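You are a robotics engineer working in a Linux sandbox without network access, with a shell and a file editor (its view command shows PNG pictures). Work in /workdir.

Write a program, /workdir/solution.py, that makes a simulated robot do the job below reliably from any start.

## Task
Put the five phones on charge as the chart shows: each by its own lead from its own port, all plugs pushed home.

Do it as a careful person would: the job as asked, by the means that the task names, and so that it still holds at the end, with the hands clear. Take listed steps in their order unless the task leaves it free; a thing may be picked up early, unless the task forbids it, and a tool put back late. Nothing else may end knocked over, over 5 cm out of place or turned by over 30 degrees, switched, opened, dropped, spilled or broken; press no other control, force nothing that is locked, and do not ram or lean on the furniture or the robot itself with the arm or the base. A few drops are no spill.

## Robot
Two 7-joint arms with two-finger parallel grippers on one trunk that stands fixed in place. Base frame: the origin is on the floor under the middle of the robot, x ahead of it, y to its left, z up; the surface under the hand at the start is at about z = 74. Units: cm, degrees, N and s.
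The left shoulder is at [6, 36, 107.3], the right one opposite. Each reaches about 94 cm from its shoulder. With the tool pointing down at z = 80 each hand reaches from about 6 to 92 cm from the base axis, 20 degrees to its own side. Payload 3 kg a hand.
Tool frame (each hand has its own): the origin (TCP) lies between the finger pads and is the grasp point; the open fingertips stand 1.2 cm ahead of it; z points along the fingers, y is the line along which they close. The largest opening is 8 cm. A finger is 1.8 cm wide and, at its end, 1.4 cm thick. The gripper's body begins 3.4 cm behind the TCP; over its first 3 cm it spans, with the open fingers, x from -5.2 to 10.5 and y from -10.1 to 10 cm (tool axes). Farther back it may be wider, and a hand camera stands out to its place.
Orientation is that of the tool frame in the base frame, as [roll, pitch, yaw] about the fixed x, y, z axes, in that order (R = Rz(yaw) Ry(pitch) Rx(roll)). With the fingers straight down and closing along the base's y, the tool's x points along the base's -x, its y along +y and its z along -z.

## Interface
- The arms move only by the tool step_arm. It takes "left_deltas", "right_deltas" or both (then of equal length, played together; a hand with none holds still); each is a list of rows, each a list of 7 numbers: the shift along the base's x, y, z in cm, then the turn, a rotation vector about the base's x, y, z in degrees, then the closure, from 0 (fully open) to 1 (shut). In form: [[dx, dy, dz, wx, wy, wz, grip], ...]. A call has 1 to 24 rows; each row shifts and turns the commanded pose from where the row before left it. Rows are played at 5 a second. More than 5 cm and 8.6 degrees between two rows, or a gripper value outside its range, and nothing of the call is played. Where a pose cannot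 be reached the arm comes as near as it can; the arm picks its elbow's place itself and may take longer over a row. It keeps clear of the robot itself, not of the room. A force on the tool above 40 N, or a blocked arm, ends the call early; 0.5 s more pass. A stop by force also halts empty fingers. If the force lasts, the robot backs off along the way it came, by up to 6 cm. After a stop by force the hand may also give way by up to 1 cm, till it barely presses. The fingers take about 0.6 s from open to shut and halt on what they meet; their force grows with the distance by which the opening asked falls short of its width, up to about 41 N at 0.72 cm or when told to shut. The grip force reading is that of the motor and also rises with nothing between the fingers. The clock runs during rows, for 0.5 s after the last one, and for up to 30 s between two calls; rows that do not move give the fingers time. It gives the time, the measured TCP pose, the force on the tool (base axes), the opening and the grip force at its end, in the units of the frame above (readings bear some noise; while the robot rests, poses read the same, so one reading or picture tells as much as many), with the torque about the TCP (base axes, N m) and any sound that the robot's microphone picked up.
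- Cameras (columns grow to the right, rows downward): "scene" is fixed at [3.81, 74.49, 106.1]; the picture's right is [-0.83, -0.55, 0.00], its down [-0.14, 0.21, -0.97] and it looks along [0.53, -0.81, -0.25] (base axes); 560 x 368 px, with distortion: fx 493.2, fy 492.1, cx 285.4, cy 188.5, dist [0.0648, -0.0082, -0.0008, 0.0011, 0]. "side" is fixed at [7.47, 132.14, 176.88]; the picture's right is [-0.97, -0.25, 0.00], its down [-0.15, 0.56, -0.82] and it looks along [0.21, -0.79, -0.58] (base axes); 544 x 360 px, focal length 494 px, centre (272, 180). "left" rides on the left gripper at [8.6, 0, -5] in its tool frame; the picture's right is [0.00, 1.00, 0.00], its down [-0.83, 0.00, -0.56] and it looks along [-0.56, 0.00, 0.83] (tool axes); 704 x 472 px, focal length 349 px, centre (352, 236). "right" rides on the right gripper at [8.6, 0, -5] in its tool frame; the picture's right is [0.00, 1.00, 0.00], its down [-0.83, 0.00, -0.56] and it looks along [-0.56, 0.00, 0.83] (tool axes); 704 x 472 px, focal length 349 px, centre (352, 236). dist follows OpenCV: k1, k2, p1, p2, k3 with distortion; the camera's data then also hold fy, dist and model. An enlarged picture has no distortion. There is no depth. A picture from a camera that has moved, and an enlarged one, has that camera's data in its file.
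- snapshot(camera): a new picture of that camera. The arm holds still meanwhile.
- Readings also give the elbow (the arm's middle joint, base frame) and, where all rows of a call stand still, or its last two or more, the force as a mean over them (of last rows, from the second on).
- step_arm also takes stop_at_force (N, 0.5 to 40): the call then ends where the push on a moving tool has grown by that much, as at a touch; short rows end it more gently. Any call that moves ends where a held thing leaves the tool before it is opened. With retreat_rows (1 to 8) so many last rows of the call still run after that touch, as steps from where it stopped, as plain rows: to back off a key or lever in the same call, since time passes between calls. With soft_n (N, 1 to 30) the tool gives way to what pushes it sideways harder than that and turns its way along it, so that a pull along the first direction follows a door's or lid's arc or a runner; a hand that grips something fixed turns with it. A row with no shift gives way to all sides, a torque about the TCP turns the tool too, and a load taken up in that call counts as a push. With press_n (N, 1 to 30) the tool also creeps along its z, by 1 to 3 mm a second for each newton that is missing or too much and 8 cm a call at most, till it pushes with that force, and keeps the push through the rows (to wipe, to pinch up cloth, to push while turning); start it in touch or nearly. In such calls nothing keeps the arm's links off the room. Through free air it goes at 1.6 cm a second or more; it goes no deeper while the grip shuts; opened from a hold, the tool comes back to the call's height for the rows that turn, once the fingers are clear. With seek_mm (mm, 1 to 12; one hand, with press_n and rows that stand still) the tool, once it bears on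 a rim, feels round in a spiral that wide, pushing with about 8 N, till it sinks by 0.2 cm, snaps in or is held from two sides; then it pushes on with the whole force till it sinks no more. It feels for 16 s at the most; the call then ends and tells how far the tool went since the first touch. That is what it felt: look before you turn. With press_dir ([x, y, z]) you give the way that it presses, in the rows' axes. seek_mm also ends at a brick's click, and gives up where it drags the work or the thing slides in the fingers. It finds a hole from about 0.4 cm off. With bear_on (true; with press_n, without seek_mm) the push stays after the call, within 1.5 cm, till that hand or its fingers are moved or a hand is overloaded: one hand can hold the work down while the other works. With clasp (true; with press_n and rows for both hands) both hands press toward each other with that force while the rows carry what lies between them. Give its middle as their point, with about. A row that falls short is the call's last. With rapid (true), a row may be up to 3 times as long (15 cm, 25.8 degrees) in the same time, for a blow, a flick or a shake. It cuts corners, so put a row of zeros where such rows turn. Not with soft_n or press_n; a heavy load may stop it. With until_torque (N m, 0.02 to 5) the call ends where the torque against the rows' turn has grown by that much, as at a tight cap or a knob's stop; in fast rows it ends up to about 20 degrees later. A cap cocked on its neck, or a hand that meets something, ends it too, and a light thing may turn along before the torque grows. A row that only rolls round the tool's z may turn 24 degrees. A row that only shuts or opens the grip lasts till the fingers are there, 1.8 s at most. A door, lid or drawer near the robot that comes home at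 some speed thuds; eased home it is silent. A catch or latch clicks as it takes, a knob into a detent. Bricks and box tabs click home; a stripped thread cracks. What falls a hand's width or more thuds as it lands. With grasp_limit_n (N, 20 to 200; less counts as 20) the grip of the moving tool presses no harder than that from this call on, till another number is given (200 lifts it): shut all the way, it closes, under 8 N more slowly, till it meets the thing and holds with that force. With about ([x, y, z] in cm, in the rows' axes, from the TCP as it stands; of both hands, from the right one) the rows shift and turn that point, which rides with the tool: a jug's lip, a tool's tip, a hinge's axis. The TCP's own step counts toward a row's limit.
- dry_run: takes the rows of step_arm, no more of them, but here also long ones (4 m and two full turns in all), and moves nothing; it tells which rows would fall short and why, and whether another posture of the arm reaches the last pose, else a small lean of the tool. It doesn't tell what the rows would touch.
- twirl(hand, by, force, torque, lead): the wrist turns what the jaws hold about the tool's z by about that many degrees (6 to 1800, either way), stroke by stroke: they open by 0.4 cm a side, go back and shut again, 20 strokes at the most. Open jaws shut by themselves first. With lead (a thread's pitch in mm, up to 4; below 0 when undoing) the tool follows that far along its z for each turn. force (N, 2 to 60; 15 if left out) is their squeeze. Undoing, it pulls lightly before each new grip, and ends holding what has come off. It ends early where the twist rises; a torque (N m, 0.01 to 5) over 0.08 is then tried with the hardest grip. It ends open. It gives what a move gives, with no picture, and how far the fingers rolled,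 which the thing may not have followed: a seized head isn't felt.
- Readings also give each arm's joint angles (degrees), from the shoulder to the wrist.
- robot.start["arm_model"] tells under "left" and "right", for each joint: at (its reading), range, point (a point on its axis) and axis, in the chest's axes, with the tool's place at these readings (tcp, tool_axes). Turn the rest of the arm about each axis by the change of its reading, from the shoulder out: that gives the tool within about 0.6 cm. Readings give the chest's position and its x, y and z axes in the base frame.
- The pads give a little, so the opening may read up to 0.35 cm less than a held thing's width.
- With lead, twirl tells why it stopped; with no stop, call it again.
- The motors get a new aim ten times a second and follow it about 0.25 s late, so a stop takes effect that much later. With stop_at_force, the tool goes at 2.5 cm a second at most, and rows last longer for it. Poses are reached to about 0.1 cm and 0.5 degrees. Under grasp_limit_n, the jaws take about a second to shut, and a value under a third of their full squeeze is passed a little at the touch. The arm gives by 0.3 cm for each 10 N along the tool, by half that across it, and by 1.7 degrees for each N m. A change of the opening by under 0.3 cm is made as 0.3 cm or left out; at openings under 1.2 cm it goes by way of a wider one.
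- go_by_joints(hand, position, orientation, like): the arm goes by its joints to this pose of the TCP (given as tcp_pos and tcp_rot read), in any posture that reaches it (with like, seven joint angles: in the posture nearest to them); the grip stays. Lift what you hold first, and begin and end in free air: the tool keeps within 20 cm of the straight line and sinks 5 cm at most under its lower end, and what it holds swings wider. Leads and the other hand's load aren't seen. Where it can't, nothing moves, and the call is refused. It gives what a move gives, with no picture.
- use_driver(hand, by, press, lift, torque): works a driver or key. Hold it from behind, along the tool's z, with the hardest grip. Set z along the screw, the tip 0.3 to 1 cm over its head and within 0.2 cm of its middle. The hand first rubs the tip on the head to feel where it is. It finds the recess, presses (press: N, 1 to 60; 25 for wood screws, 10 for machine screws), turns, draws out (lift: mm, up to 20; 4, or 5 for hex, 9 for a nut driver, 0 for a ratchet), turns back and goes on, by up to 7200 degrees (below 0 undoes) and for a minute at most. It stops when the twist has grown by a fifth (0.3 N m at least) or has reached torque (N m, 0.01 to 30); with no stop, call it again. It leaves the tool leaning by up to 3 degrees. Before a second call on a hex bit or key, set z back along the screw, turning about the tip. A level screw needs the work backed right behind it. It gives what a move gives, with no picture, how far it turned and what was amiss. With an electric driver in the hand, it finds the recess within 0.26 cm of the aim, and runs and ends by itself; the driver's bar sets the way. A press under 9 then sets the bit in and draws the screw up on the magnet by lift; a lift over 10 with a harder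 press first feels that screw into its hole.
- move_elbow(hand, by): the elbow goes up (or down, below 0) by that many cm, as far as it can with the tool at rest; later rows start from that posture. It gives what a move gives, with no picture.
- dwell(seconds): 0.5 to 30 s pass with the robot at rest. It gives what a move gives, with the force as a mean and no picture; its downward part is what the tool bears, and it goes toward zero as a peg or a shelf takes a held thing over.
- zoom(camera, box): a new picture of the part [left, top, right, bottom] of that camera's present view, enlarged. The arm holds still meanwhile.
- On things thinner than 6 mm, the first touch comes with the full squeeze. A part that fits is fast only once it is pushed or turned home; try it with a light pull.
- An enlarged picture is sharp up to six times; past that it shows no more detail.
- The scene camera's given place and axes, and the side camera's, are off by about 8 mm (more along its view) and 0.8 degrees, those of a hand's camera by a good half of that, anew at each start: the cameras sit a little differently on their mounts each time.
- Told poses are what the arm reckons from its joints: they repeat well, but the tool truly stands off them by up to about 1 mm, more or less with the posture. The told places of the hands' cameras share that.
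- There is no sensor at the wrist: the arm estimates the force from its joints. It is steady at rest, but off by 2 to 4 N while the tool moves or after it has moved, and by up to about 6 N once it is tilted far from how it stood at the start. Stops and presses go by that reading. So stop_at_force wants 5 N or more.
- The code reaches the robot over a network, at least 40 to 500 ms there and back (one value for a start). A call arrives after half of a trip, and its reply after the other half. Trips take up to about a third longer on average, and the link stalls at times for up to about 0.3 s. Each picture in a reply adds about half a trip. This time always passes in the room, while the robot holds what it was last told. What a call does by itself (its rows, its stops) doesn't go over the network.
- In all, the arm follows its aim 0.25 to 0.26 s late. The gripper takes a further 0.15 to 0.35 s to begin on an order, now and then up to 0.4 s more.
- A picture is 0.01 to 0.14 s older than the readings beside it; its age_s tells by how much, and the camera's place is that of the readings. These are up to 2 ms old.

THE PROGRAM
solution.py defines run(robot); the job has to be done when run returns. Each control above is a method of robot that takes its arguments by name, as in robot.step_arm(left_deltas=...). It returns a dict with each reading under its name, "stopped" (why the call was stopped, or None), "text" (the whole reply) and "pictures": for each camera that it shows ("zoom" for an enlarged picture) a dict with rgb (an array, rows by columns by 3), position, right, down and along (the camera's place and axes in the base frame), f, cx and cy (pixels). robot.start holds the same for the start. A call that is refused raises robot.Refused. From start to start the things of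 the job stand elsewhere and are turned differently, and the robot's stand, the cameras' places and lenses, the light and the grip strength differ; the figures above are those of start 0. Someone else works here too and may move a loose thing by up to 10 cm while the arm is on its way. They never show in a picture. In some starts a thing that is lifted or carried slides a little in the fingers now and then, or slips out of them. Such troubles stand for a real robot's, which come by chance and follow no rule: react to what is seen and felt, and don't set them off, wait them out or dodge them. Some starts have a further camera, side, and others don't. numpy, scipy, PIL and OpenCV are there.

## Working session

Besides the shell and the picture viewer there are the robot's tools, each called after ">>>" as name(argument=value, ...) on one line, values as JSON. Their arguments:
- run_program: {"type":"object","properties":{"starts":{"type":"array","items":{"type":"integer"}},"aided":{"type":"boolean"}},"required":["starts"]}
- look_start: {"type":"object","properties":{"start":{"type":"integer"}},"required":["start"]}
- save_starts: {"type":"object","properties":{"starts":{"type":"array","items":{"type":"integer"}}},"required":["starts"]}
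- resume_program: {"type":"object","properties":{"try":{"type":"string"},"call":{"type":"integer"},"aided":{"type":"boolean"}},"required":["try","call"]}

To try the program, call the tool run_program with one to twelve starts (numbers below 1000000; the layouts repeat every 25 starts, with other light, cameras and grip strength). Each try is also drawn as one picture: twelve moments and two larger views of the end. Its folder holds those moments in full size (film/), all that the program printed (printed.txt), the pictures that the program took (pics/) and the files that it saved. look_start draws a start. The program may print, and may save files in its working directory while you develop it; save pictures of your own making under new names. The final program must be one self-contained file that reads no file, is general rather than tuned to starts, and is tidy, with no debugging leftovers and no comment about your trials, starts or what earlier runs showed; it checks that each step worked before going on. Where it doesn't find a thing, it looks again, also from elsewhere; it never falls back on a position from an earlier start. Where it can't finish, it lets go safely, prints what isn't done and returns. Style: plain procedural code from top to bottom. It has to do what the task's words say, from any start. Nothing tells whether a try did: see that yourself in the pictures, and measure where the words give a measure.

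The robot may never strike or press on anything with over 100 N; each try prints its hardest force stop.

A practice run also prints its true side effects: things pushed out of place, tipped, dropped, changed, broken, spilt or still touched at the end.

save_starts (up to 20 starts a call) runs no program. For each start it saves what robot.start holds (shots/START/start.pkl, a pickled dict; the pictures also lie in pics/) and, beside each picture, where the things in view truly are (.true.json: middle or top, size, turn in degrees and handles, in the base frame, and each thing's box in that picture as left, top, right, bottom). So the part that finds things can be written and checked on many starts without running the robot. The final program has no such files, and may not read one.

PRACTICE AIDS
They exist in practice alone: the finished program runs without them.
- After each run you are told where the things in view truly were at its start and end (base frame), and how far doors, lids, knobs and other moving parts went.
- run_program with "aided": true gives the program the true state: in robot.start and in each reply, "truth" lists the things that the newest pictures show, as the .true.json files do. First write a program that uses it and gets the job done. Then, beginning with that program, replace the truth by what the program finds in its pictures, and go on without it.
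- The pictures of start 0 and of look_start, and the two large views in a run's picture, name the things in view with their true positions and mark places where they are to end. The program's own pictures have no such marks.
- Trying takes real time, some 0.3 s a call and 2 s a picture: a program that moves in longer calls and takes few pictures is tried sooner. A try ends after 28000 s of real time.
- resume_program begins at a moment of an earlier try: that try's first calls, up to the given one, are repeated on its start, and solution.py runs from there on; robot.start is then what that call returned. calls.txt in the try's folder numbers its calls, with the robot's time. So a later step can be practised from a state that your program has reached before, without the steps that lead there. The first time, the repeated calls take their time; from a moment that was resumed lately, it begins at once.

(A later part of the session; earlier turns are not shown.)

View /workdir/view/a.png

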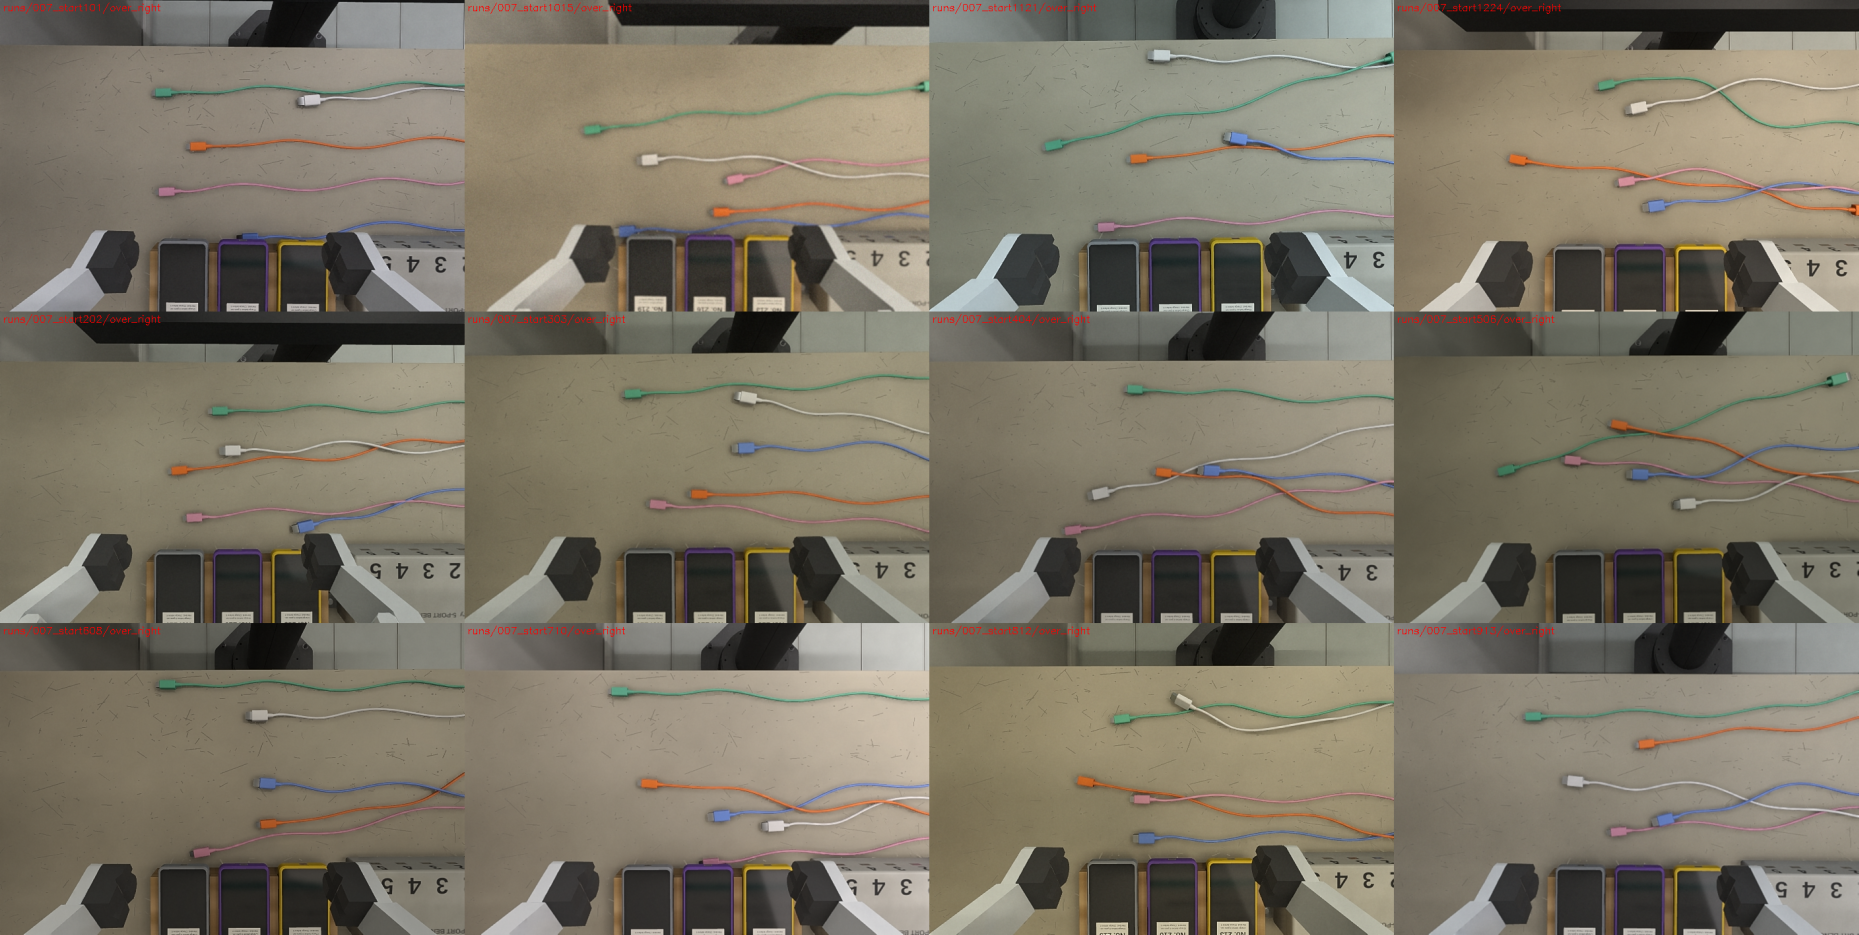

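```bash
cd /workdir; sed -i "s/w=p\['reading'\]\[h+'_gripper_width'\]/w=L(f'{D}\/low_{h}.pkl')['reading'].get(h+'_gripper_width')/" an1.py; python3 an1.py; python3 - <<'E'
from geo import *
import glob
p=L('runs/007_start812/low_left.pkl'); print(p['reading'].keys()); print(L('runs/007_start812/fa_left.pkl')['reading'].keys())
res={}
for D in sorted(glob.glob('runs/007_start*')):
    for f in glob.glob(D+'/plugz_*.pkl'):
        p=L(f); name=f.split('plugz_')[1][:-4].replace('_',' ')
    for n in ('over_left','over_right'):
        p=L(f'{D}/{n}.pkl'); im=p['rgb']; bg=cv2.medianBlur(im,51).astype(float)+4
        lr=np.log((im+4.)/bg)
        for t in p['reading']['truth']:
            if 'plug' in t['name'] and 'box' in t:
                b=t['box']; u,v=int((b[0]+b[2])/2),int((b[1]+b[3])/2)
                if v>330 or u<15 or u>690: continue
                x=np.median(lr[v-2:v+3,u-3:u+4].reshape(-1,3),0)
                res.setdefault(t['name'].split()[0],[]).append([x.mean(),x[0]-x[1],x[2]-(x[0]+x[1])/2])
for k,v in res.items():
    v=np.array(v); print(k,len(v),np.median(v,0),np.percentile(v,5,0),np.percentile(v,95,0))
E
```

```text
rt101 left [-137.6  116.1  134.6  117.6] None sep 272.3 mid -1.5
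rt101 right [-141.   114.4  135.5  116.1] None sep 276.5 mid -2.8
t1015 left [-91.  124.9 145.3 111.4] None sep 236.3 mid 27.2
t1015 right [-123.4  105.4  137.6  105.6] None sep 261.0 mid 7.1
t1121 left [-120.6  112.   134.6  113.1] None sep 255.2 mid 7.0
t1121 right [-154.9  118.9  155.5  116.3] None sep 310.4 mid 0.3
t1224 left [-144.   114.2  139.3  112.9] None sep 283.3 mid -2.3
t1224 right [-141.7  129.7  147.6  128.7] None sep 289.3 mid 3.0
rt202 left [-127.4  131.   147.6  130.1] None sep 275.0 mid 10.1
rt202 right [-149.3  101.4  104.4  100.5] None sep 253.7 mid -22.5
rt303 left [-138.9  124.6  143.4  125.7] None sep 282.3 mid 2.2
rt303 right [-145.7  106.1  139.3  105. ] None sep 285.1 mid -3.2
rt404 left [-134.6  105.   133.6  103.7] None sep 268.2 mid -0.5
rt404 right [-122.3  107.1  142.3  106.7] None sep 264.6 mid 10.0
rt506 left [-129.1  117.8  141.2  118.9] None sep 270.4 mid 6.1
rt506 right [-136.8  115.2  145.3  113.3] None sep 282.1 mid 4.3
rt608 left [-142.3  115.7  131.   114.6] None sep 273.3 mid -5.6
rt608 right [-144.9  129.1  136.8  126.7] None sep 281.6 mid -4.0
rt710 left [-133.8  109.7  135.1  109.5] None sep 268.9 mid 0.6
rt710 right [-148.3  125.7  136.6  124.2] None sep 284.8 mid -5.9
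rt812 left [-137.6  120.3  124.6  122.1] None sep 262.3 mid -6.5
rt812 right [-140.2  103.9  136.3  101.4] None sep 276.5 mid -1.9
rt913 left [-137.8  103.9  134.2  103.9] None sep 272.1 mid -1.8
rt913 right [-132.7  128.7  137.   131.4] None sep 269.7 mid 2.1
[-135.66  115.87  137.46  114.97] [12.59  9.12  9.33  9.24]
dict_keys(['stopped', 'taken', 'truth'])
dict_keys(['stopped', '4.69 times; it has an f, cx and cy of its own', 'truth'])
```

```bash
cd /workdir; cat > an2.py <<'E'
from geo import *
import glob,json
def ortho(p,xs,ys,z):
    X,Y=np.meshgrid(xs,ys,indexing='ij'); uv=project(p,np.dstack([X,Y,np.full_like(X,z)])).astype(np.float32)
    return cv2.remap(p['rgb'],uv[...,0],uv[...,1],cv2.INTER_LINEAR)
res={}
for D in sorted(glob.glob('runs/007_start*')):
    fx,y0=[float(v) for v in open(D+'/printed.txt').read().split()[1:3]]
    for n in ('over_left','over_right'):
        p=L(f'{D}/{n}.pkl'); im=p['rgb']; bg=cv2.medianBlur(im,51).astype(float)+4
        lr=np.log((im+4.)/bg)
        for t in p['reading']['truth']:
            if 'plug' in t['name']:
                u,v=project(p,t['centre']).astype(int)
                if v>320 or u<25 or u>680 or v<15: continue
                w=cv2.blur(np.abs(lr).sum(2),(9,7))[v-7:v+8,u-7:u+8]; 
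                c=np.abs(lr-lr.mean(2,keepdims=True)).sum(2) if 'white' not in t['name'] else lr.mean(2)
                w=cv2.blur(c,(11,7))[v-7:v+8,u-7:u+8]; a,b=np.unravel_index(w.argmax(),w.shape); v+=a-7;u+=b-7
                x=np.median(lr[v-2:v+3,u-3:u+4].reshape(-1,3),0)
                res.setdefault(t['name'].split()[0],[]).append([x.mean(),x[0]-x[1],x[2]-(x[0]+x[1])/2])
        tab=np.median(im[80:300].reshape(-1,3),0)+4
        for name,yy in dict(red=23.3,teal=14.9,yellow=-19.9,purple=-28.3,grey=-36.7).items():
            if (yy>0)!=(n=='over_left'): continue
            o=ortho(p,fx+np.arange(-1,1.5,.1),y0+yy+np.arange(-2.5,1,.1),77.8).mean(1)
            x=np.log((o+4)/tab); f=np.c_[x.mean(1),x[:,0]-x[:,1],x[:,2]-(x[:,0]+x[:,1])/2]
            k=np.argmax(np.hypot(f[:,1],f[:,2])) if name!='grey' else 7+np.argmax(f[7:,0])
            res.setdefault(name+' ph',[]).append(f[k])
for k,v in res.items():
    v=np.array(v); print(k,len(v),np.median(v,0),np.percentile(v,5,0),np.percentile(v,95,0))
E
python3 an2.py; python3 pk.py view/a.png 4 0.66 runs/007_start*/chart_left.pkl
```

```text
pink 18 [0.18 0.28 0.11] [-0.34  0.22 -0.28] [0.19 0.32 0.14]
white 24 [ 0.38 -0.04  0.12] [ 0.32 -0.05  0.1 ] [ 0.4  -0.02  0.14]
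orange 21 [-0.23  0.55 -0.95] [-0.31  0.5  -1.04] [-0.18  0.6  -0.76]
green 25 [-0.09 -0.58  0.23] [-0.13 -0.62  0.19] [-0.06 -0.5   0.24]
red ph 12 [-0.95  0.99 -0.53] [-1.08  0.97 -0.58] [-0.68  1.08 -0.49]
teal ph 12 [-0.68 -0.95  0.59] [-0.97 -1.04  0.57] [-0.57 -0.91  0.63]
yellow ph 12 [-0.59  0.14 -1.31] [-0.71  0.11 -1.67] [-0.37  0.16 -1.05]
purple ph 12 [-0.64  0.3   0.67] [-0.86  0.28  0.65] [-0.47  0.34  0.69]
grey ph 12 [-0.13 -0.06  0.17] [-0.21 -0.07  0.16] [-0.04 -0.06  0.18]
blue 17 [ 0.04 -0.26  0.6 ] [ 0.01 -0.28  0.54] [ 0.06 -0.22  0.64]
```

View /workdir/view/a.png

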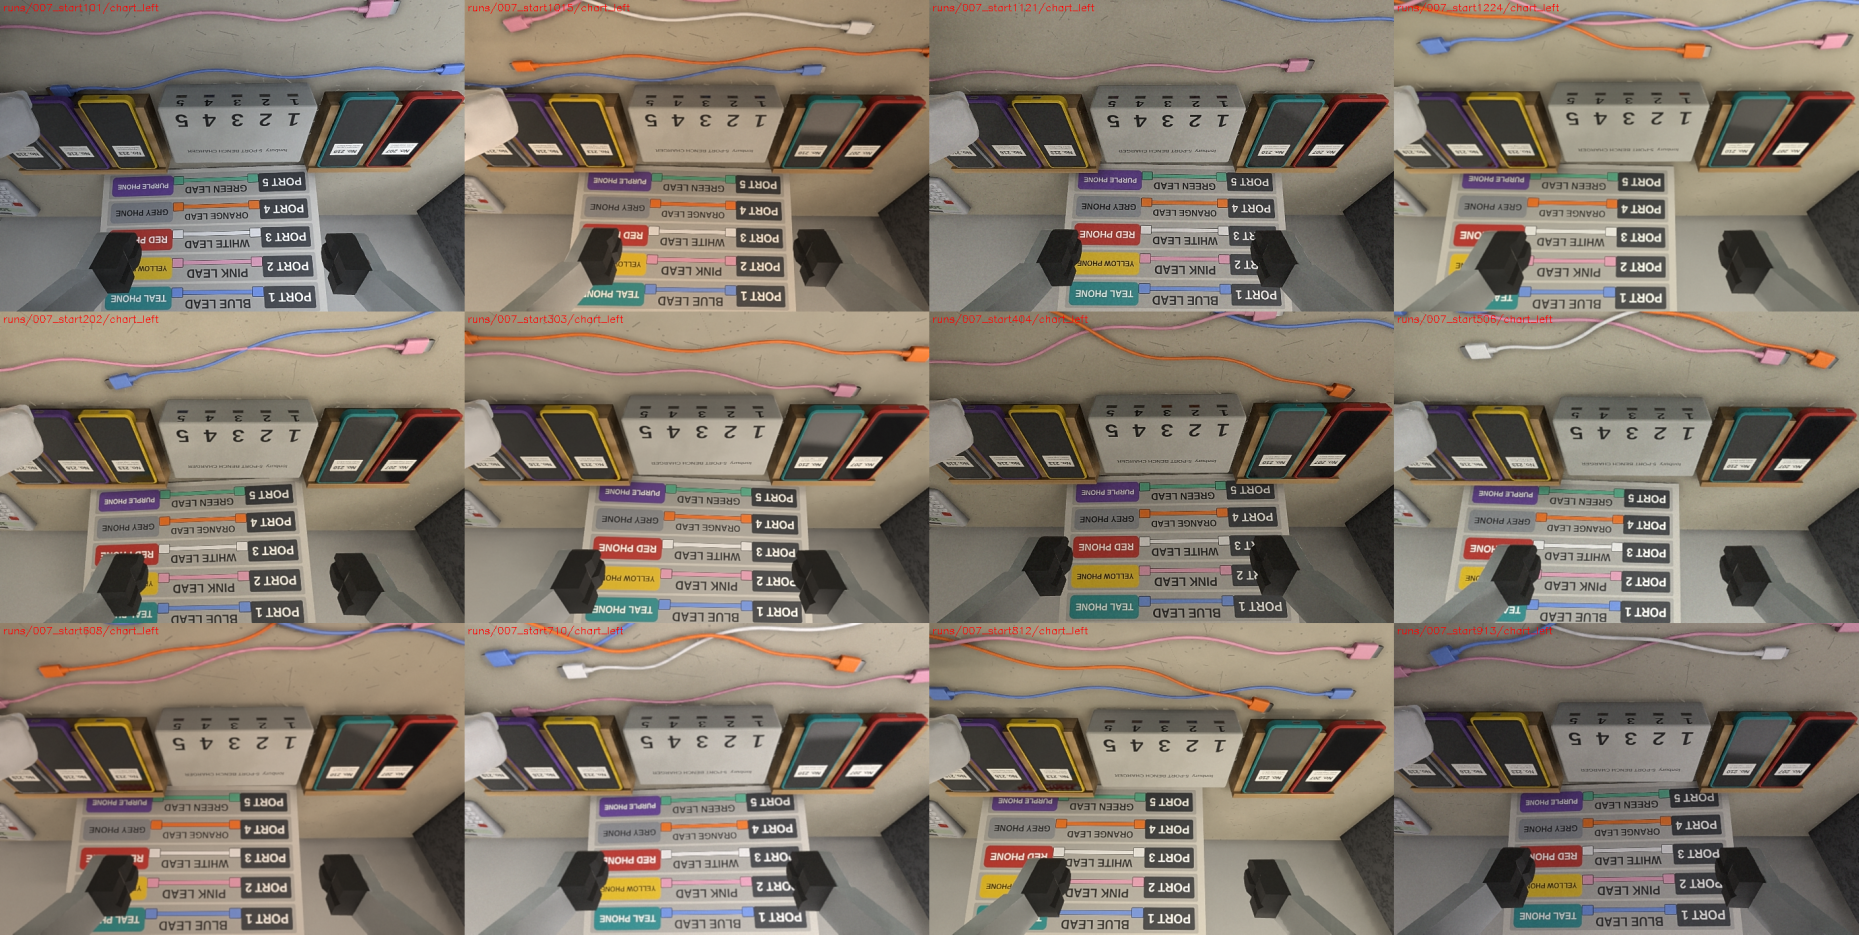

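```bash
mkdir -p /workdir/src; cd /workdir; cat > src/a_head.py <<'E'
"""Puts five phones on charge as the chart shows. Units: cm, degrees, N; base frame."""
import cv2
import numpy as np
from scipy.ndimage import map_coordinates
from scipy.optimize import linear_sum_assignment
from scipy.spatial.transform import Rotation

HANDS = ("left", "right")
SIDE = {"left": 1, "right": -1}
UP = np.array([0.0, 0.0, 1.0])

# The robot's hand, in its tool frame.
CAMERA_AT = np.array([8.6, 0.0, -5.0])
TIP = 1.2
FULL_OPENING = 8.0
PAD_DEPTH, PAD_EDGE_DEPTH, PAD_EDGE_DROP = 10.12, 9.6, 3.18

# The things of the job.
TABLE = 74.0
SOCKET_Z = TABLE + 3.2
PHONE_TOP = TABLE + 3.9
CHARGER_TOP = TABLE + 5.4
PORT_PITCH = 3.6
CABLE = 0.38
BODY = 2.4
PLUGS = {"flat": dict(width=1.6, height=0.9, nose=0.9, hole=(1.34, 0.58), rim=0.06),
         "oval": dict(width=1.3, height=0.8, nose=0.7, hole=(0.98, 0.40), rim=0.06)}

# Colours as (lightness, red against green, blue against yellow), in log ratios to the table top.
LEAD_TONES = {"blue": (0.04, -0.26, 0.60), "pink": (0.18, 0.28, 0.11), "white": (0.38, -0.04, 0.12),
              "orange": (-0.23, 0.55, -0.95), "green": (-0.09, -0.58, 0.23)}
PHONE_TONES = {"red": (-0.7, 0.99, -0.53), "teal": (-0.55, -0.95, 0.59), "yellow": (-0.35, 0.14, -1.31),
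               "purple": (-0.55, 0.30, 0.67), "grey": (-0.13, -0.06, 0.17)}


# ---------------------------------------------------------------- geometry

def heading(yaw):
    return np.array([np.cos(np.radians(yaw)), np.sin(np.radians(yaw)), 0.0])


def bearing(vector):
    return float(np.degrees(np.arctan2(vector[1], vector[0])))


def wrap(angle):
    return (angle + 180.0) % 360.0 - 180.0


def turned(yaw=0.0, pitch=0.0, roll=0.0):
    """Rotation of a thing whose x points along yaw and rises by pitch."""
    return Rotation.from_euler("xyz", [roll, -pitch, yaw], degrees=True)


def hand_turn(yaw=0.0, pitch=0.0, roll=0.0):
    """Tool rotation with the fingers down and the camera looking along yaw, turned as in turned()."""
    return turned(yaw, pitch, roll) * Rotation.from_euler("xyz", [180, 0, 180], degrees=True)


def camera_over(place, pitch=-34.0):
    """Tool pose that puts the hand's camera at place; by default it looks straight down."""
    turn = hand_turn(0.0, pitch)
    return np.asarray(place, float) - turn.apply(CAMERA_AT), turn


def project(pic, points):
    offset = np.asarray(points, float) - pic["position"]
    depth = np.maximum(offset @ pic["along"], 1e-3)
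    return np.stack([pic["cx"] + pic["f"] * (offset @ pic["right"]) / depth,
                     pic["cy"] + pic["f"] * (offset @ pic["down"]) / depth], -1)


def sample(image, pixels):
    """Image values at the given [column, row] places; nan outside the picture."""
    flat = np.asarray(pixels, np.float32).reshape(-1, 2)
    rows = np.zeros((-(-len(flat) // 1024) * 1024, 2), np.float32)
    rows[:len(flat)] = flat
    values = cv2.remap(image.astype(np.float32), rows.reshape(-1, 1024, 2), None, cv2.INTER_LINEAR,
                       borderMode=cv2.BORDER_CONSTANT, borderValue=(np.nan,) * 4)
    return values.reshape(len(rows), -1)[:len(flat)].reshape(np.shape(pixels)[:-1] + image.shape[2:])


def grid_points(xs, ys, z):
    x, y = np.meshgrid(xs, ys, indexing="ij")
    return np.dstack([x, y, np.full_like(x, z)])


def tones(rgb, table_rgb):
    ratio = np.log((np.asarray(rgb, np.float32) + 4) / (np.asarray(table_rgb, np.float32) + 4))
    red, green, blue = ratio[..., 0], ratio[..., 1], ratio[..., 2]
    return np.stack([(red + green + blue) / 3, red - green, blue - (red + green) / 2], -1)


def ramp(value, low, high):
    return np.clip((value - low) / (high - low), 0.0, 1.0)


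def hue_share(tone, wanted, spread=22.0):
    """How much of the wanted colour a pixel holds: 0 for the table or another hue, 1 for all of it."""
    strength = np.hypot(tone[..., 1], tone[..., 2]) / np.hypot(wanted[1], wanted[2])
    off = wrap(np.degrees(np.arctan2(tone[..., 2], tone[..., 1]) - np.arctan2(wanted[2], wanted[1])))
    return np.nan_to_num(np.minimum(strength, 1.0) * ramp(np.abs(off), spread + 6, spread - 6))


def table_colour(pic):
    """Colour of the table top in a picture that shows mostly table in its middle."""
    return np.median(pic["rgb"][90:330, 100:600].reshape(-1, 3), axis=0)

E
cat > src/c_fixed.py <<'E'

# ---------------------------------------------------------------- cameras, phones, charger and chart

def pad_corner(pic, inward):
    """Slopes of the rays to a finger pad's innermost point and to the edge at its tip, or None."""
    light = cv2.GaussianBlur(pic["rgb"].astype(np.float32).max(2), (0, 0), 1.5)
    dark, bright = np.percentile(light, [8, 70])
    pad = cv2.morphologyEx((light < dark + 0.4 * (bright - dark)).astype(np.uint8), cv2.MORPH_OPEN,
                           np.ones((15, 15), np.uint8))
    count, labels, stats, _ = cv2.connectedComponentsWithStats(pad)
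    if count < 2:
        return None
    pad = labels == 1 + np.argmax(stats[1:, cv2.CC_STAT_AREA])
    top = np.argmax(pad.any(1))
    columns = np.nonzero(pad[top:top + int(0.13 * pic["f"])].any(0))[0]
    inner = columns.max() if inward > 0 else columns.min()
    span = (inner - inward * np.linspace(0.05, 0.09, 20) * pic["f"]).astype(int)
    if top < 3 or not 3 < inner < pad.shape[1] - 4 or span.min() < 0 or span.max() >= pad.shape[1]:
        return None
    edge = np.median(np.argmax(pad[:, span], axis=0))
    return (inner - pic["cx"]) / pic["f"], (edge - pic["cy"]) / pic["f"]


def mount_error(first, second):
    """Where a hand camera truly sits (right, down, along, roll), from pictures of its two open pads."""
    a, b = pad_corner(first, 1), pad_corner(second, -1)
    if a is None or b is None:
        return None
    depth = FULL_OPENING / (b[0] - a[0])
    along = PAD_DEPTH - depth
    error = np.array([-depth * (a[0] + b[0]) / 2, PAD_EDGE_DROP - (PAD_EDGE_DEPTH - along) * (a[1] + b[1]) / 2,
                      along, (a[1] - b[1]) / (b[0] - a[0] + 0.14)])
    error[0] += error[3] * 3.9
    return error if np.abs(error[:3]).max() < 1.3 and abs(error[3]) < 0.03 else None


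def case_template(step):
    """Weights that answer to the near end of a phone's case seen from above; anchored at its socket."""
    x, y = np.meshgrid(np.arange(-1.0, 6.0, step), np.arange(-4.4, 4.41, step), indexing="ij")
    ahead, aside = 1.0 - x, np.abs(y) - 2.5
    outside = np.hypot(np.maximum(ahead, 0), np.maximum(aside, 0)) + np.minimum(np.maximum(ahead, aside), 0) - 1.0
    parts = []
    for part in (x < 0.9, (x > 1.5) & (y > 0), (x > 1.5) & (y < 0)):
        ring = part & (outside < 0.0) & (outside > -0.4)
        flank = part & (((outside > 0.25) & (outside < 0.7)) | ((outside < -0.65) & (outside > -1.1)))
        parts.append((ring / ring.sum() - flank / flank.sum()).astype(np.float32))
    return parts, (int(round(4.4 / step)), int(round(1.0 / step)))


def find_phones(pics):
    """Rough socket place of each phone that the pictures from above show, by its case's colour."""
    step = 0.1
    xs, ys = np.arange(35.0, 92.0, step), np.arange(-70.0, 70.0, step)
    parts, anchor = case_template(step)
    found = {}
    for pic in pics:
        tone = tones(sample(pic["rgb"], project(pic, grid_points(xs, ys, PHONE_TOP - 0.1))), pic["table"])
        for name, wanted in PHONE_TONES.items():
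            if name == "grey":
                neutral = ramp(np.hypot(tone[..., 1] - wanted[1], tone[..., 2] - wanted[2]), 0.2, 0.08)
                share = np.nan_to_num(neutral * ramp(tone[..., 0], -0.8, -0.25))
            else:
                share = ramp(hue_share(tone, wanted, 16.0), 0.35, 0.8)
            answers = np.array([cv2.filter2D(share.astype(np.float32), -1, part, anchor=anchor) for part in parts])
            score = (answers.min(0) + answers.mean(0)) / 2
            i, j = np.unravel_index(score.argmax(), score.shape)
            if score[i, j] > max(0.25, found.get(name, (0.0,))[0]):
                found[name] = (float(score[i, j]), np.array([xs[i], ys[j], SOCKET_Z]))
    return {name: place for name, (_, place) in found.items()}


def find_ports(pic, front, middle):
    """Rough places of the charger's five ports, from left to right, in a picture of its face; or None."""
    step = 0.05
    xs, ys = front + np.arange(-5.0, 5.0, step), middle + np.arange(-14.0, 14.0, step)
    light = np.log(pic["rgb"].astype(np.float32).mean(2) + 4)
    level = {rise: np.nan_to_num(sample(light, project(pic, grid_points(xs, ys, SOCKET_Z + rise))))
             for rise in (-0.9, -0.5, -0.15, 0.15, 0.5)}
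    inside = cv2.dilate(cv2.blur(np.maximum(level[-0.15], level[0.15]), (5, 1)), np.ones((1, 15), np.uint8))
    beside = cv2.blur((level[-0.15] + level[0.15]) / 2, (5, 1))
    around = [cv2.blur(level[rise], (21, 1)) for rise in (-0.9, -0.5, 0.5)]
    darker = np.min(around + [np.roll(beside, 19, 1), np.roll(beside, -19, 1)], axis=0) - inside
    darker = np.clip(darker, -0.1, 0.3)
    best = (0.05, None)
    for yaw in np.arange(-12.0, 12.1, 1.0):
        offsets = np.outer(PORT_PITCH * np.arange(2, -3, -1), heading(yaw + 90))
        score = np.mean([np.roll(darker, -np.round(o[:2] / step).astype(int), (0, 1)) for o in offsets], axis=0)
        score = cv2.GaussianBlur(score, (0, 0), 1.5)
        i, j = np.unravel_index(score.argmax(), score.shape)
        if score[i, j] > best[0]:
            best = (score[i, j], np.array([xs[i], ys[j], SOCKET_Z]) + offsets)
    return best[1]


def face_view(pic, socket, reach, step):
    """The plane of a socket's face as an image: rows run upward, columns to the left."""
    across = np.arange(-reach[0], reach[0] + step / 2, step)
    upward = np.arange(-reach[1], reach[1] + step / 2, step)
    points = socket["place"] + across[None, :, None] * heading(socket["yaw"] + 90) + upward[:, None, None] * UP
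    return project(pic, points), across, upward


def sight_socket(pic, socket, search, hidden=None):
    """Point of the socket's face at which the picture shows its hole, and how clear that is."""
    step = 0.01
    size = PLUGS[socket["kind"]]
    half = np.array(size["hole"]) / 2
    pixels, across, upward = face_view(pic, socket, half + size["rim"] + search + 0.05, step)
    face = cv2.GaussianBlur(np.log(sample(pic["rgb"], pixels) + 12), (0, 0), 1.2)
    if hidden is not None:
        face[~(sample(hidden, pixels) < 0.01)] = np.nan
    edges = []
    for axis, window in ((1, (1, int(1.5 * half[1] / step))), (0, (int(1.5 * half[0] / step), 1))):
        slope = cv2.blur(np.nan_to_num(np.gradient(face, axis=axis)), window)
        edges.append(np.sqrt(np.linalg.norm(slope, axis=2) + 1e-4))
    sides = []
    for axis, edge, reach in ((1, edges[0], half[0]), (0, edges[1], half[1])):
        for sign in (-1, 1):
            sides.append(sum(np.roll(edge, sign * int(round(r / step)), axis) for r in (reach, reach + size["rim"])))
    score = np.mean(sides, axis=0) + 0.5 * np.min(sides, axis=0)
    inner = np.ix_(np.abs(upward) <= search, np.abs(across) <= search)
    score = cv2.GaussianBlur(score, (0, 0), 1.0)[inner]
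    i, j = np.unravel_index(score.argmax(), score.shape)
    point = socket["place"] + across[inner[1][0, j]] * heading(socket["yaw"] + 90) + upward[inner[0][i, 0]] * UP
    return point, float(score[i, j] / np.median(score))


def at_height(pic, point, z):
    """The point of the camera's ray through point that lies at height z."""
    ray = point - pic["position"]
    return pic["position"] + ray * (z - pic["position"][2]) / ray[2]


def port_boxes(tone):
    """The chart's five dark port labels, top row first, as (middle, half of the long side) in pixels."""
    light = cv2.GaussianBlur(tone[..., 0], (0, 0), 0.8)
    paper = cv2.morphologyEx(light, cv2.MORPH_CLOSE, np.ones((45, 45), np.uint8))
    dark = (light < paper - 0.6) & (np.hypot(tone[..., 1], tone[..., 2]) < 0.45)
    boxes = []
    for outline in cv2.findContours(dark.astype(np.uint8), cv2.RETR_LIST, cv2.CHAIN_APPROX_SIMPLE)[0]:
        middle, (a, b), angle = cv2.minAreaRect(outline)
        if a < b:
            a, b, angle = b, a, angle + 90
        axis = heading(angle)[:2] * np.sign(heading(angle)[0])
        if 40 < a < 160 and 1.8 < a / max(b, 1) < 3.6 and axis[0] > 0.9 and cv2.contourArea(outline) > 0.8 * a * b:
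            boxes.append((np.array(middle), axis * a / 2))
    for middle, half in boxes:
        column = [box for box in boxes if abs(box[0][0] - middle[0]) < 1.2 * half[0]
                  and abs(box[0][1] - middle[1]) < 3.2 * half[0]]
        if len(column) == 5:
            return sorted(column, key=lambda box: -box[0][1])
    return None


def read_chart(pic):
    """(lead, phone) for ports 1 to 5, from the colours drawn in each row of the chart; or None."""
    tone = tones(pic["rgb"], pic["table"])
    boxes = port_boxes(tone)
    if boxes is None:
        return None
    columns = []
    for palette, plain, start, end in ((LEAD_TONES, "white", 1.1, 4.0), (PHONE_TONES, "grey", 4.5, 6.5)):
        names = list(palette)
        shares = np.zeros((5, 5))
        for row, (middle, half) in enumerate(boxes):
            along, across = np.meshgrid(np.linspace(start, end, 90), np.linspace(-0.4, 0.4, 25))
            band = sample(tone, middle - along[..., None] * half + across[..., None] * [-half[1], half[0]])
            shares[row] = [0.0 if name == plain else np.mean(hue_share(band, palette[name]) > 0.55) for name in names]
        rows, chosen = linear_sum_assignment(-shares)
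        if np.sort(shares[rows, chosen])[1] < 0.04:
            return None
        columns.append([names[k] for k in chosen])
    return list(zip(*columns))

E
cat > an3.py <<'E'
exec(open('src/a_head.py').read()); exec(open('src/c_fixed.py').read())
import glob,pickle,time
np.set_printoptions(precision=2,suppress=True,linewidth=200)
L=lambda f: pickle.load(open(f,'rb'))
def fix(p,e):
    p=dict(p); p['position']=p['position']+e[0]*p['right']+e[1]*p['down']+e[2]*p['along']
    p['right'],p['down']=p['right']+e[3]*p['down'],p['down']-e[3]*p['right']; return p
Y=dict(red=23.3,teal=14.9,yellow=-19.9,purple=-28.3,grey=-36.7)
for D in sorted(glob.glob('runs/007_start*')):
    fx,y0=[float(v) for v in open(D+'/printed.txt').read().split()[1:3]]
    E={h:mount_error(L(f'{D}/fa_{h}.pkl'),L(f'{D}/fb_{h}.pkl')) for h in HANDS}
    print(D,E)
    E={h:(e if e is not None else np.zeros(4)) for h,e in E.items()}
    T={h:table_colour(L(f'{D}/over_{h}.pkl')) for h in HANDS}
    def P(n):
        h=n.split('_')[1]; p=fix(L(f'{D}/{n}.pkl'),E[h]); p['table']=T[h]; return p
    t0=time.time(); ph=find_phones([P('over_left'),P('over_right')])
    print('  ',{n:(p[:2]-[fx,y0+Y[n]]) for n,p in ph.items()},round(time.time()-t0,1))
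    ports=find_ports(P('ch_left'),fx,y0-2.5); print('   ports',None if ports is None else (ports[[0,4],:2]-[fx,y0]).ravel(), read_chart(P('chart_left')))
    out=[]
    for n in Y:
        p=P('ph_left' if Y[n]>0 else 'ph_right'); s=dict(place=np.array([fx,y0+Y[n],77.2]),yaw=0,kind='oval')
        q,c=sight_socket(p,s,0.6); out.append(np.r_[(q-s['place'])[1:],c])
    print('   ',*out)
E
python3 an3.py
```

```text
runs/007_start101 {'left': array([ 0.03, -0.08, -0.13, -0.  ]), 'right': array([ 0.06,  0.02,  0.03, -0.01])}
   {'red': array([-0.2,  0.1]), 'teal': array([-0.2,  0.1]), 'yellow': array([-0.2, -0.1]), 'purple': array([-0.2, -0.1]), 'grey': array([-0.1, -0.1])} 0.9
   ports [-0.05  4.7  -0.05 -9.7 ] [('blue', 'teal'), ('pink', 'yellow'), ('white', 'red'), ('orange', 'grey'), ('green', 'purple')]
    [ 0.04 -0.06  3.24] [-0.11 -0.02  3.15] [ 0.16 -0.08  2.65] [ 0.02 -0.1   3.24] [-0.15 -0.11  2.86]
runs/007_start1015 {'left': None, 'right': array([-0.22,  0.1 , -0.57, -0.  ])}
   {'red': array([-0.4,  0.3]), 'teal': array([-0.5,  0.4]), 'grey': array([-0.1, -0. ]), 'yellow': array([-0.2, -0.1]), 'purple': array([-0.1, -0. ])} 0.9
   ports [ 0.18  5.3  -0.08 -9.1 ] [('blue', 'teal'), ('pink', 'yellow'), ('white', 'red'), ('orange', 'grey'), ('green', 'purple')]
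    [ 0.39 -0.02  2.91] [0.59 0.05 2.73] [0.11 0.07 2.08] [0.05 0.06 2.01] [-0.11 -0.08  1.65]
runs/007_start1121 {'left': array([-0.24, -0.18, -0.81, -0.  ]), 'right': array([0.02, 0.33, 1.13, 0.01])}
   {'red': array([-0.2,  0.1]), 'teal': array([-0.2,  0.1]), 'yellow': array([-0.2, -0. ]), 'purple': array([-0.2, -0.1]), 'grey': array([-0.2, -0. ])} 0.9
   ports [-0.15  4.7  -0.15 -9.7 ] None
    [ 0.09 -0.07  3.22] [-0.04 -0.05  2.89] [ 0.2  -0.09  2.96] [ 0.07 -0.12  4.41] [-0.08 -0.1   2.58]
runs/007_start1224 {'left': array([0.08, 0.14, 0.27, 0.  ]), 'right': array([-0.07, -0.2 ,  0.48,  0.  ])}
   {'red': array([-0.1, -0.2]), 'teal': array([-0.1, -0.2]), 'yellow': array([0.1, 0.2]), 'purple': array([0.1, 0.1]), 'grey': array([0.1, 0.1])} 0.9
   ports [ 0.1   4.65  0.1  -9.75] None
    [0.1  0.13 3.23] [-0.02  0.13  2.86] [ 0.12 -0.03  2.65] [ 0.06 -0.02  3.98] [0.03 0.03 2.71]
runs/007_start202 {'left': array([-0.28, -0.42, -0.02,  0.  ]), 'right': array([ 0.72,  0.15, -0.87,  0.  ])}
   {'red': array([-0.1, -0.1]), 'teal': array([-0.1, -0.1]), 'purple': array([ 0.2, -0.1]), 'grey': array([ 0.1, -0.2])} 0.8
   ports [-0.05  4.75 -0.05 -9.65] [('blue', 'teal'), ('pink', 'yellow'), ('white', 'red'), ('orange', 'grey'), ('green', 'purple')]
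    [ 0.08 -0.01  3.16] [-0.01 -0.03  2.72] [0.1  0.02 2.83] [ 0.01 -0.02  3.47] [-0.14 -0.05  2.82]
runs/007_start303 {'left': array([-0.08, -0.18,  0.24, -0.  ]), 'right': array([0.1 , 0.38, 0.33, 0.  ])}
   {'red': array([-0.1, -0. ]), 'teal': array([-0.1, -0. ]), 'yellow': array([-0.4,  0.3]), 'purple': array([-0.3,  0.3]), 'grey': array([-0.3,  0.3])} 0.8
   ports [-0.05  4.7  -0.05 -9.7 ] None
    [ 0.08 -0.04  3.39] [-0.05  0.03  3.06] [ 0.37 -0.24  2.56] [ 0.15 -0.19  2.86] [ 0.03 -0.14  2.45]
runs/007_start404 {'left': array([ 0.03,  0.22, -0.29,  0.  ]), 'right': array([-0.3 ,  0.11, -0.42,  0.  ])}
   {'red': array([-0.1,  0.2]), 'teal': array([-0.1,  0.1]), 'yellow': array([0. , 0.1]), 'purple': array([ 0., -0.]), 'grey': array([ 0.1, -0. ])} 0.9
   ports [ 0.05  4.8   0.05 -9.6 ] None
    [0.15 0.04 3.43] [0.11 0.01 2.65] [ 0.1  -0.05  2.61] [ 0.03 -0.05  3.17] [-0.01  0.    2.36]
runs/007_start506 {'left': array([-0.2 , -0.14, -0.2 , -0.  ]), 'right': array([-0.1 ,  0.11,  0.23,  0.01])}
   {'red': array([-0.3, -0. ]), 'teal': array([-0.3, -0. ]), 'yellow': array([-0.4, -0.3]), 'purple': array([-0.3, -0.3]), 'grey': array([-0.3, -0.3])} 0.9
   ports [-0.25  4.6  -0.25 -9.8 ] None
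    [ 0.02 -0.12  2.71] [-0.16 -0.23  2.61] [ 0.12 -0.21  2.73] [-0.06 -0.24  3.18] [-0.25 -0.26  2.82]
runs/007_start608 {'left': array([ 0.18, -0.02, -0.09,  0.  ]), 'right': array([ 0.14, -0.26,  0.22,  0.01])}
   {'red': array([-0.3, -0.2]), 'teal': array([-0.2, -0.1]), 'yellow': array([-0.2, -0. ]), 'purple': array([-0.2, -0.1]), 'grey': array([-0.2, -0.1])} 0.9
   ports [-0.15  4.65 -0.15 -9.75] [('blue', 'teal'), ('pink', 'yellow'), ('white', 'red'), ('orange', 'grey'), ('green', 'purple')]
    [-0.03 -0.02  2.94] [-0.06 -0.02  2.68] [ 0.12 -0.06  2.82] [-0.02 -0.1   3.99] [-0.2  -0.13  3.  ]
runs/007_start710 {'left': array([-0.02,  0.08, -0.26,  0.  ]), 'right': array([ 0.18, -0.15,  0.32,  0.  ])}
   {'red': array([-0.4,  0.2]), 'teal': array([-0.4,  0.3]), 'yellow': array([-0.3, -0.2]), 'purple': array([-0.2, -0. ]), 'grey': array([-0.2, -0. ])} 1.0
   ports [-0.15  4.8  -0.15 -9.6 ] None
    [ 0.17 -0.17  2.74] [0.03 0.03 2.55] [ 0.27 -0.03  2.93] [ 0.15 -0.09  3.39] [-0.02 -0.1   2.61]
runs/007_start812 {'left': array([ 0.17, -0.34, -0.53, -0.01]), 'right': array([0.09, 0.37, 0.03, 0.01])}
   {'red': array([-0.1, -0.1]), 'teal': array([-0.2, -0.1]), 'yellow': array([-0.1, -0.3]), 'purple': array([-0.1, -0.3]), 'grey': array([ 0. , -0.3])} 1.0
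   ports [-0.1  4.6 -0.1 -9.8] [('blue', 'teal'), ('pink', 'yellow'), ('white', 'red'), ('orange', 'grey'), ('green', 'purple')]
    [-0.03 -0.05  3.16] [-0.14 -0.04  3.14] [-0.06  0.04  2.61] [-0.08 -0.04  3.66] [-0.17 -0.03  2.83]
runs/007_start913 {'left': array([ 0.05,  0.28, -0.13, -0.  ]), 'right': array([-0.09, -0.49, -0.23, -0.01])}
   {'red': array([-0.4, -0. ]), 'teal': array([-0.4,  0.1]), 'yellow': array([-0.2, -0. ]), 'purple': array([-0.1,  0.1]), 'grey': array([-0.1,  0.1])} 0.9
   ports [-0.25  4.7  -0.25 -9.7 ] None
    [ 0.16 -0.17  3.14] [-0.02 -0.13  2.75] [ 0.15 -0.08  2.61] [ 0.02 -0.14  3.03] [-0.08 -0.04  2.39]
```

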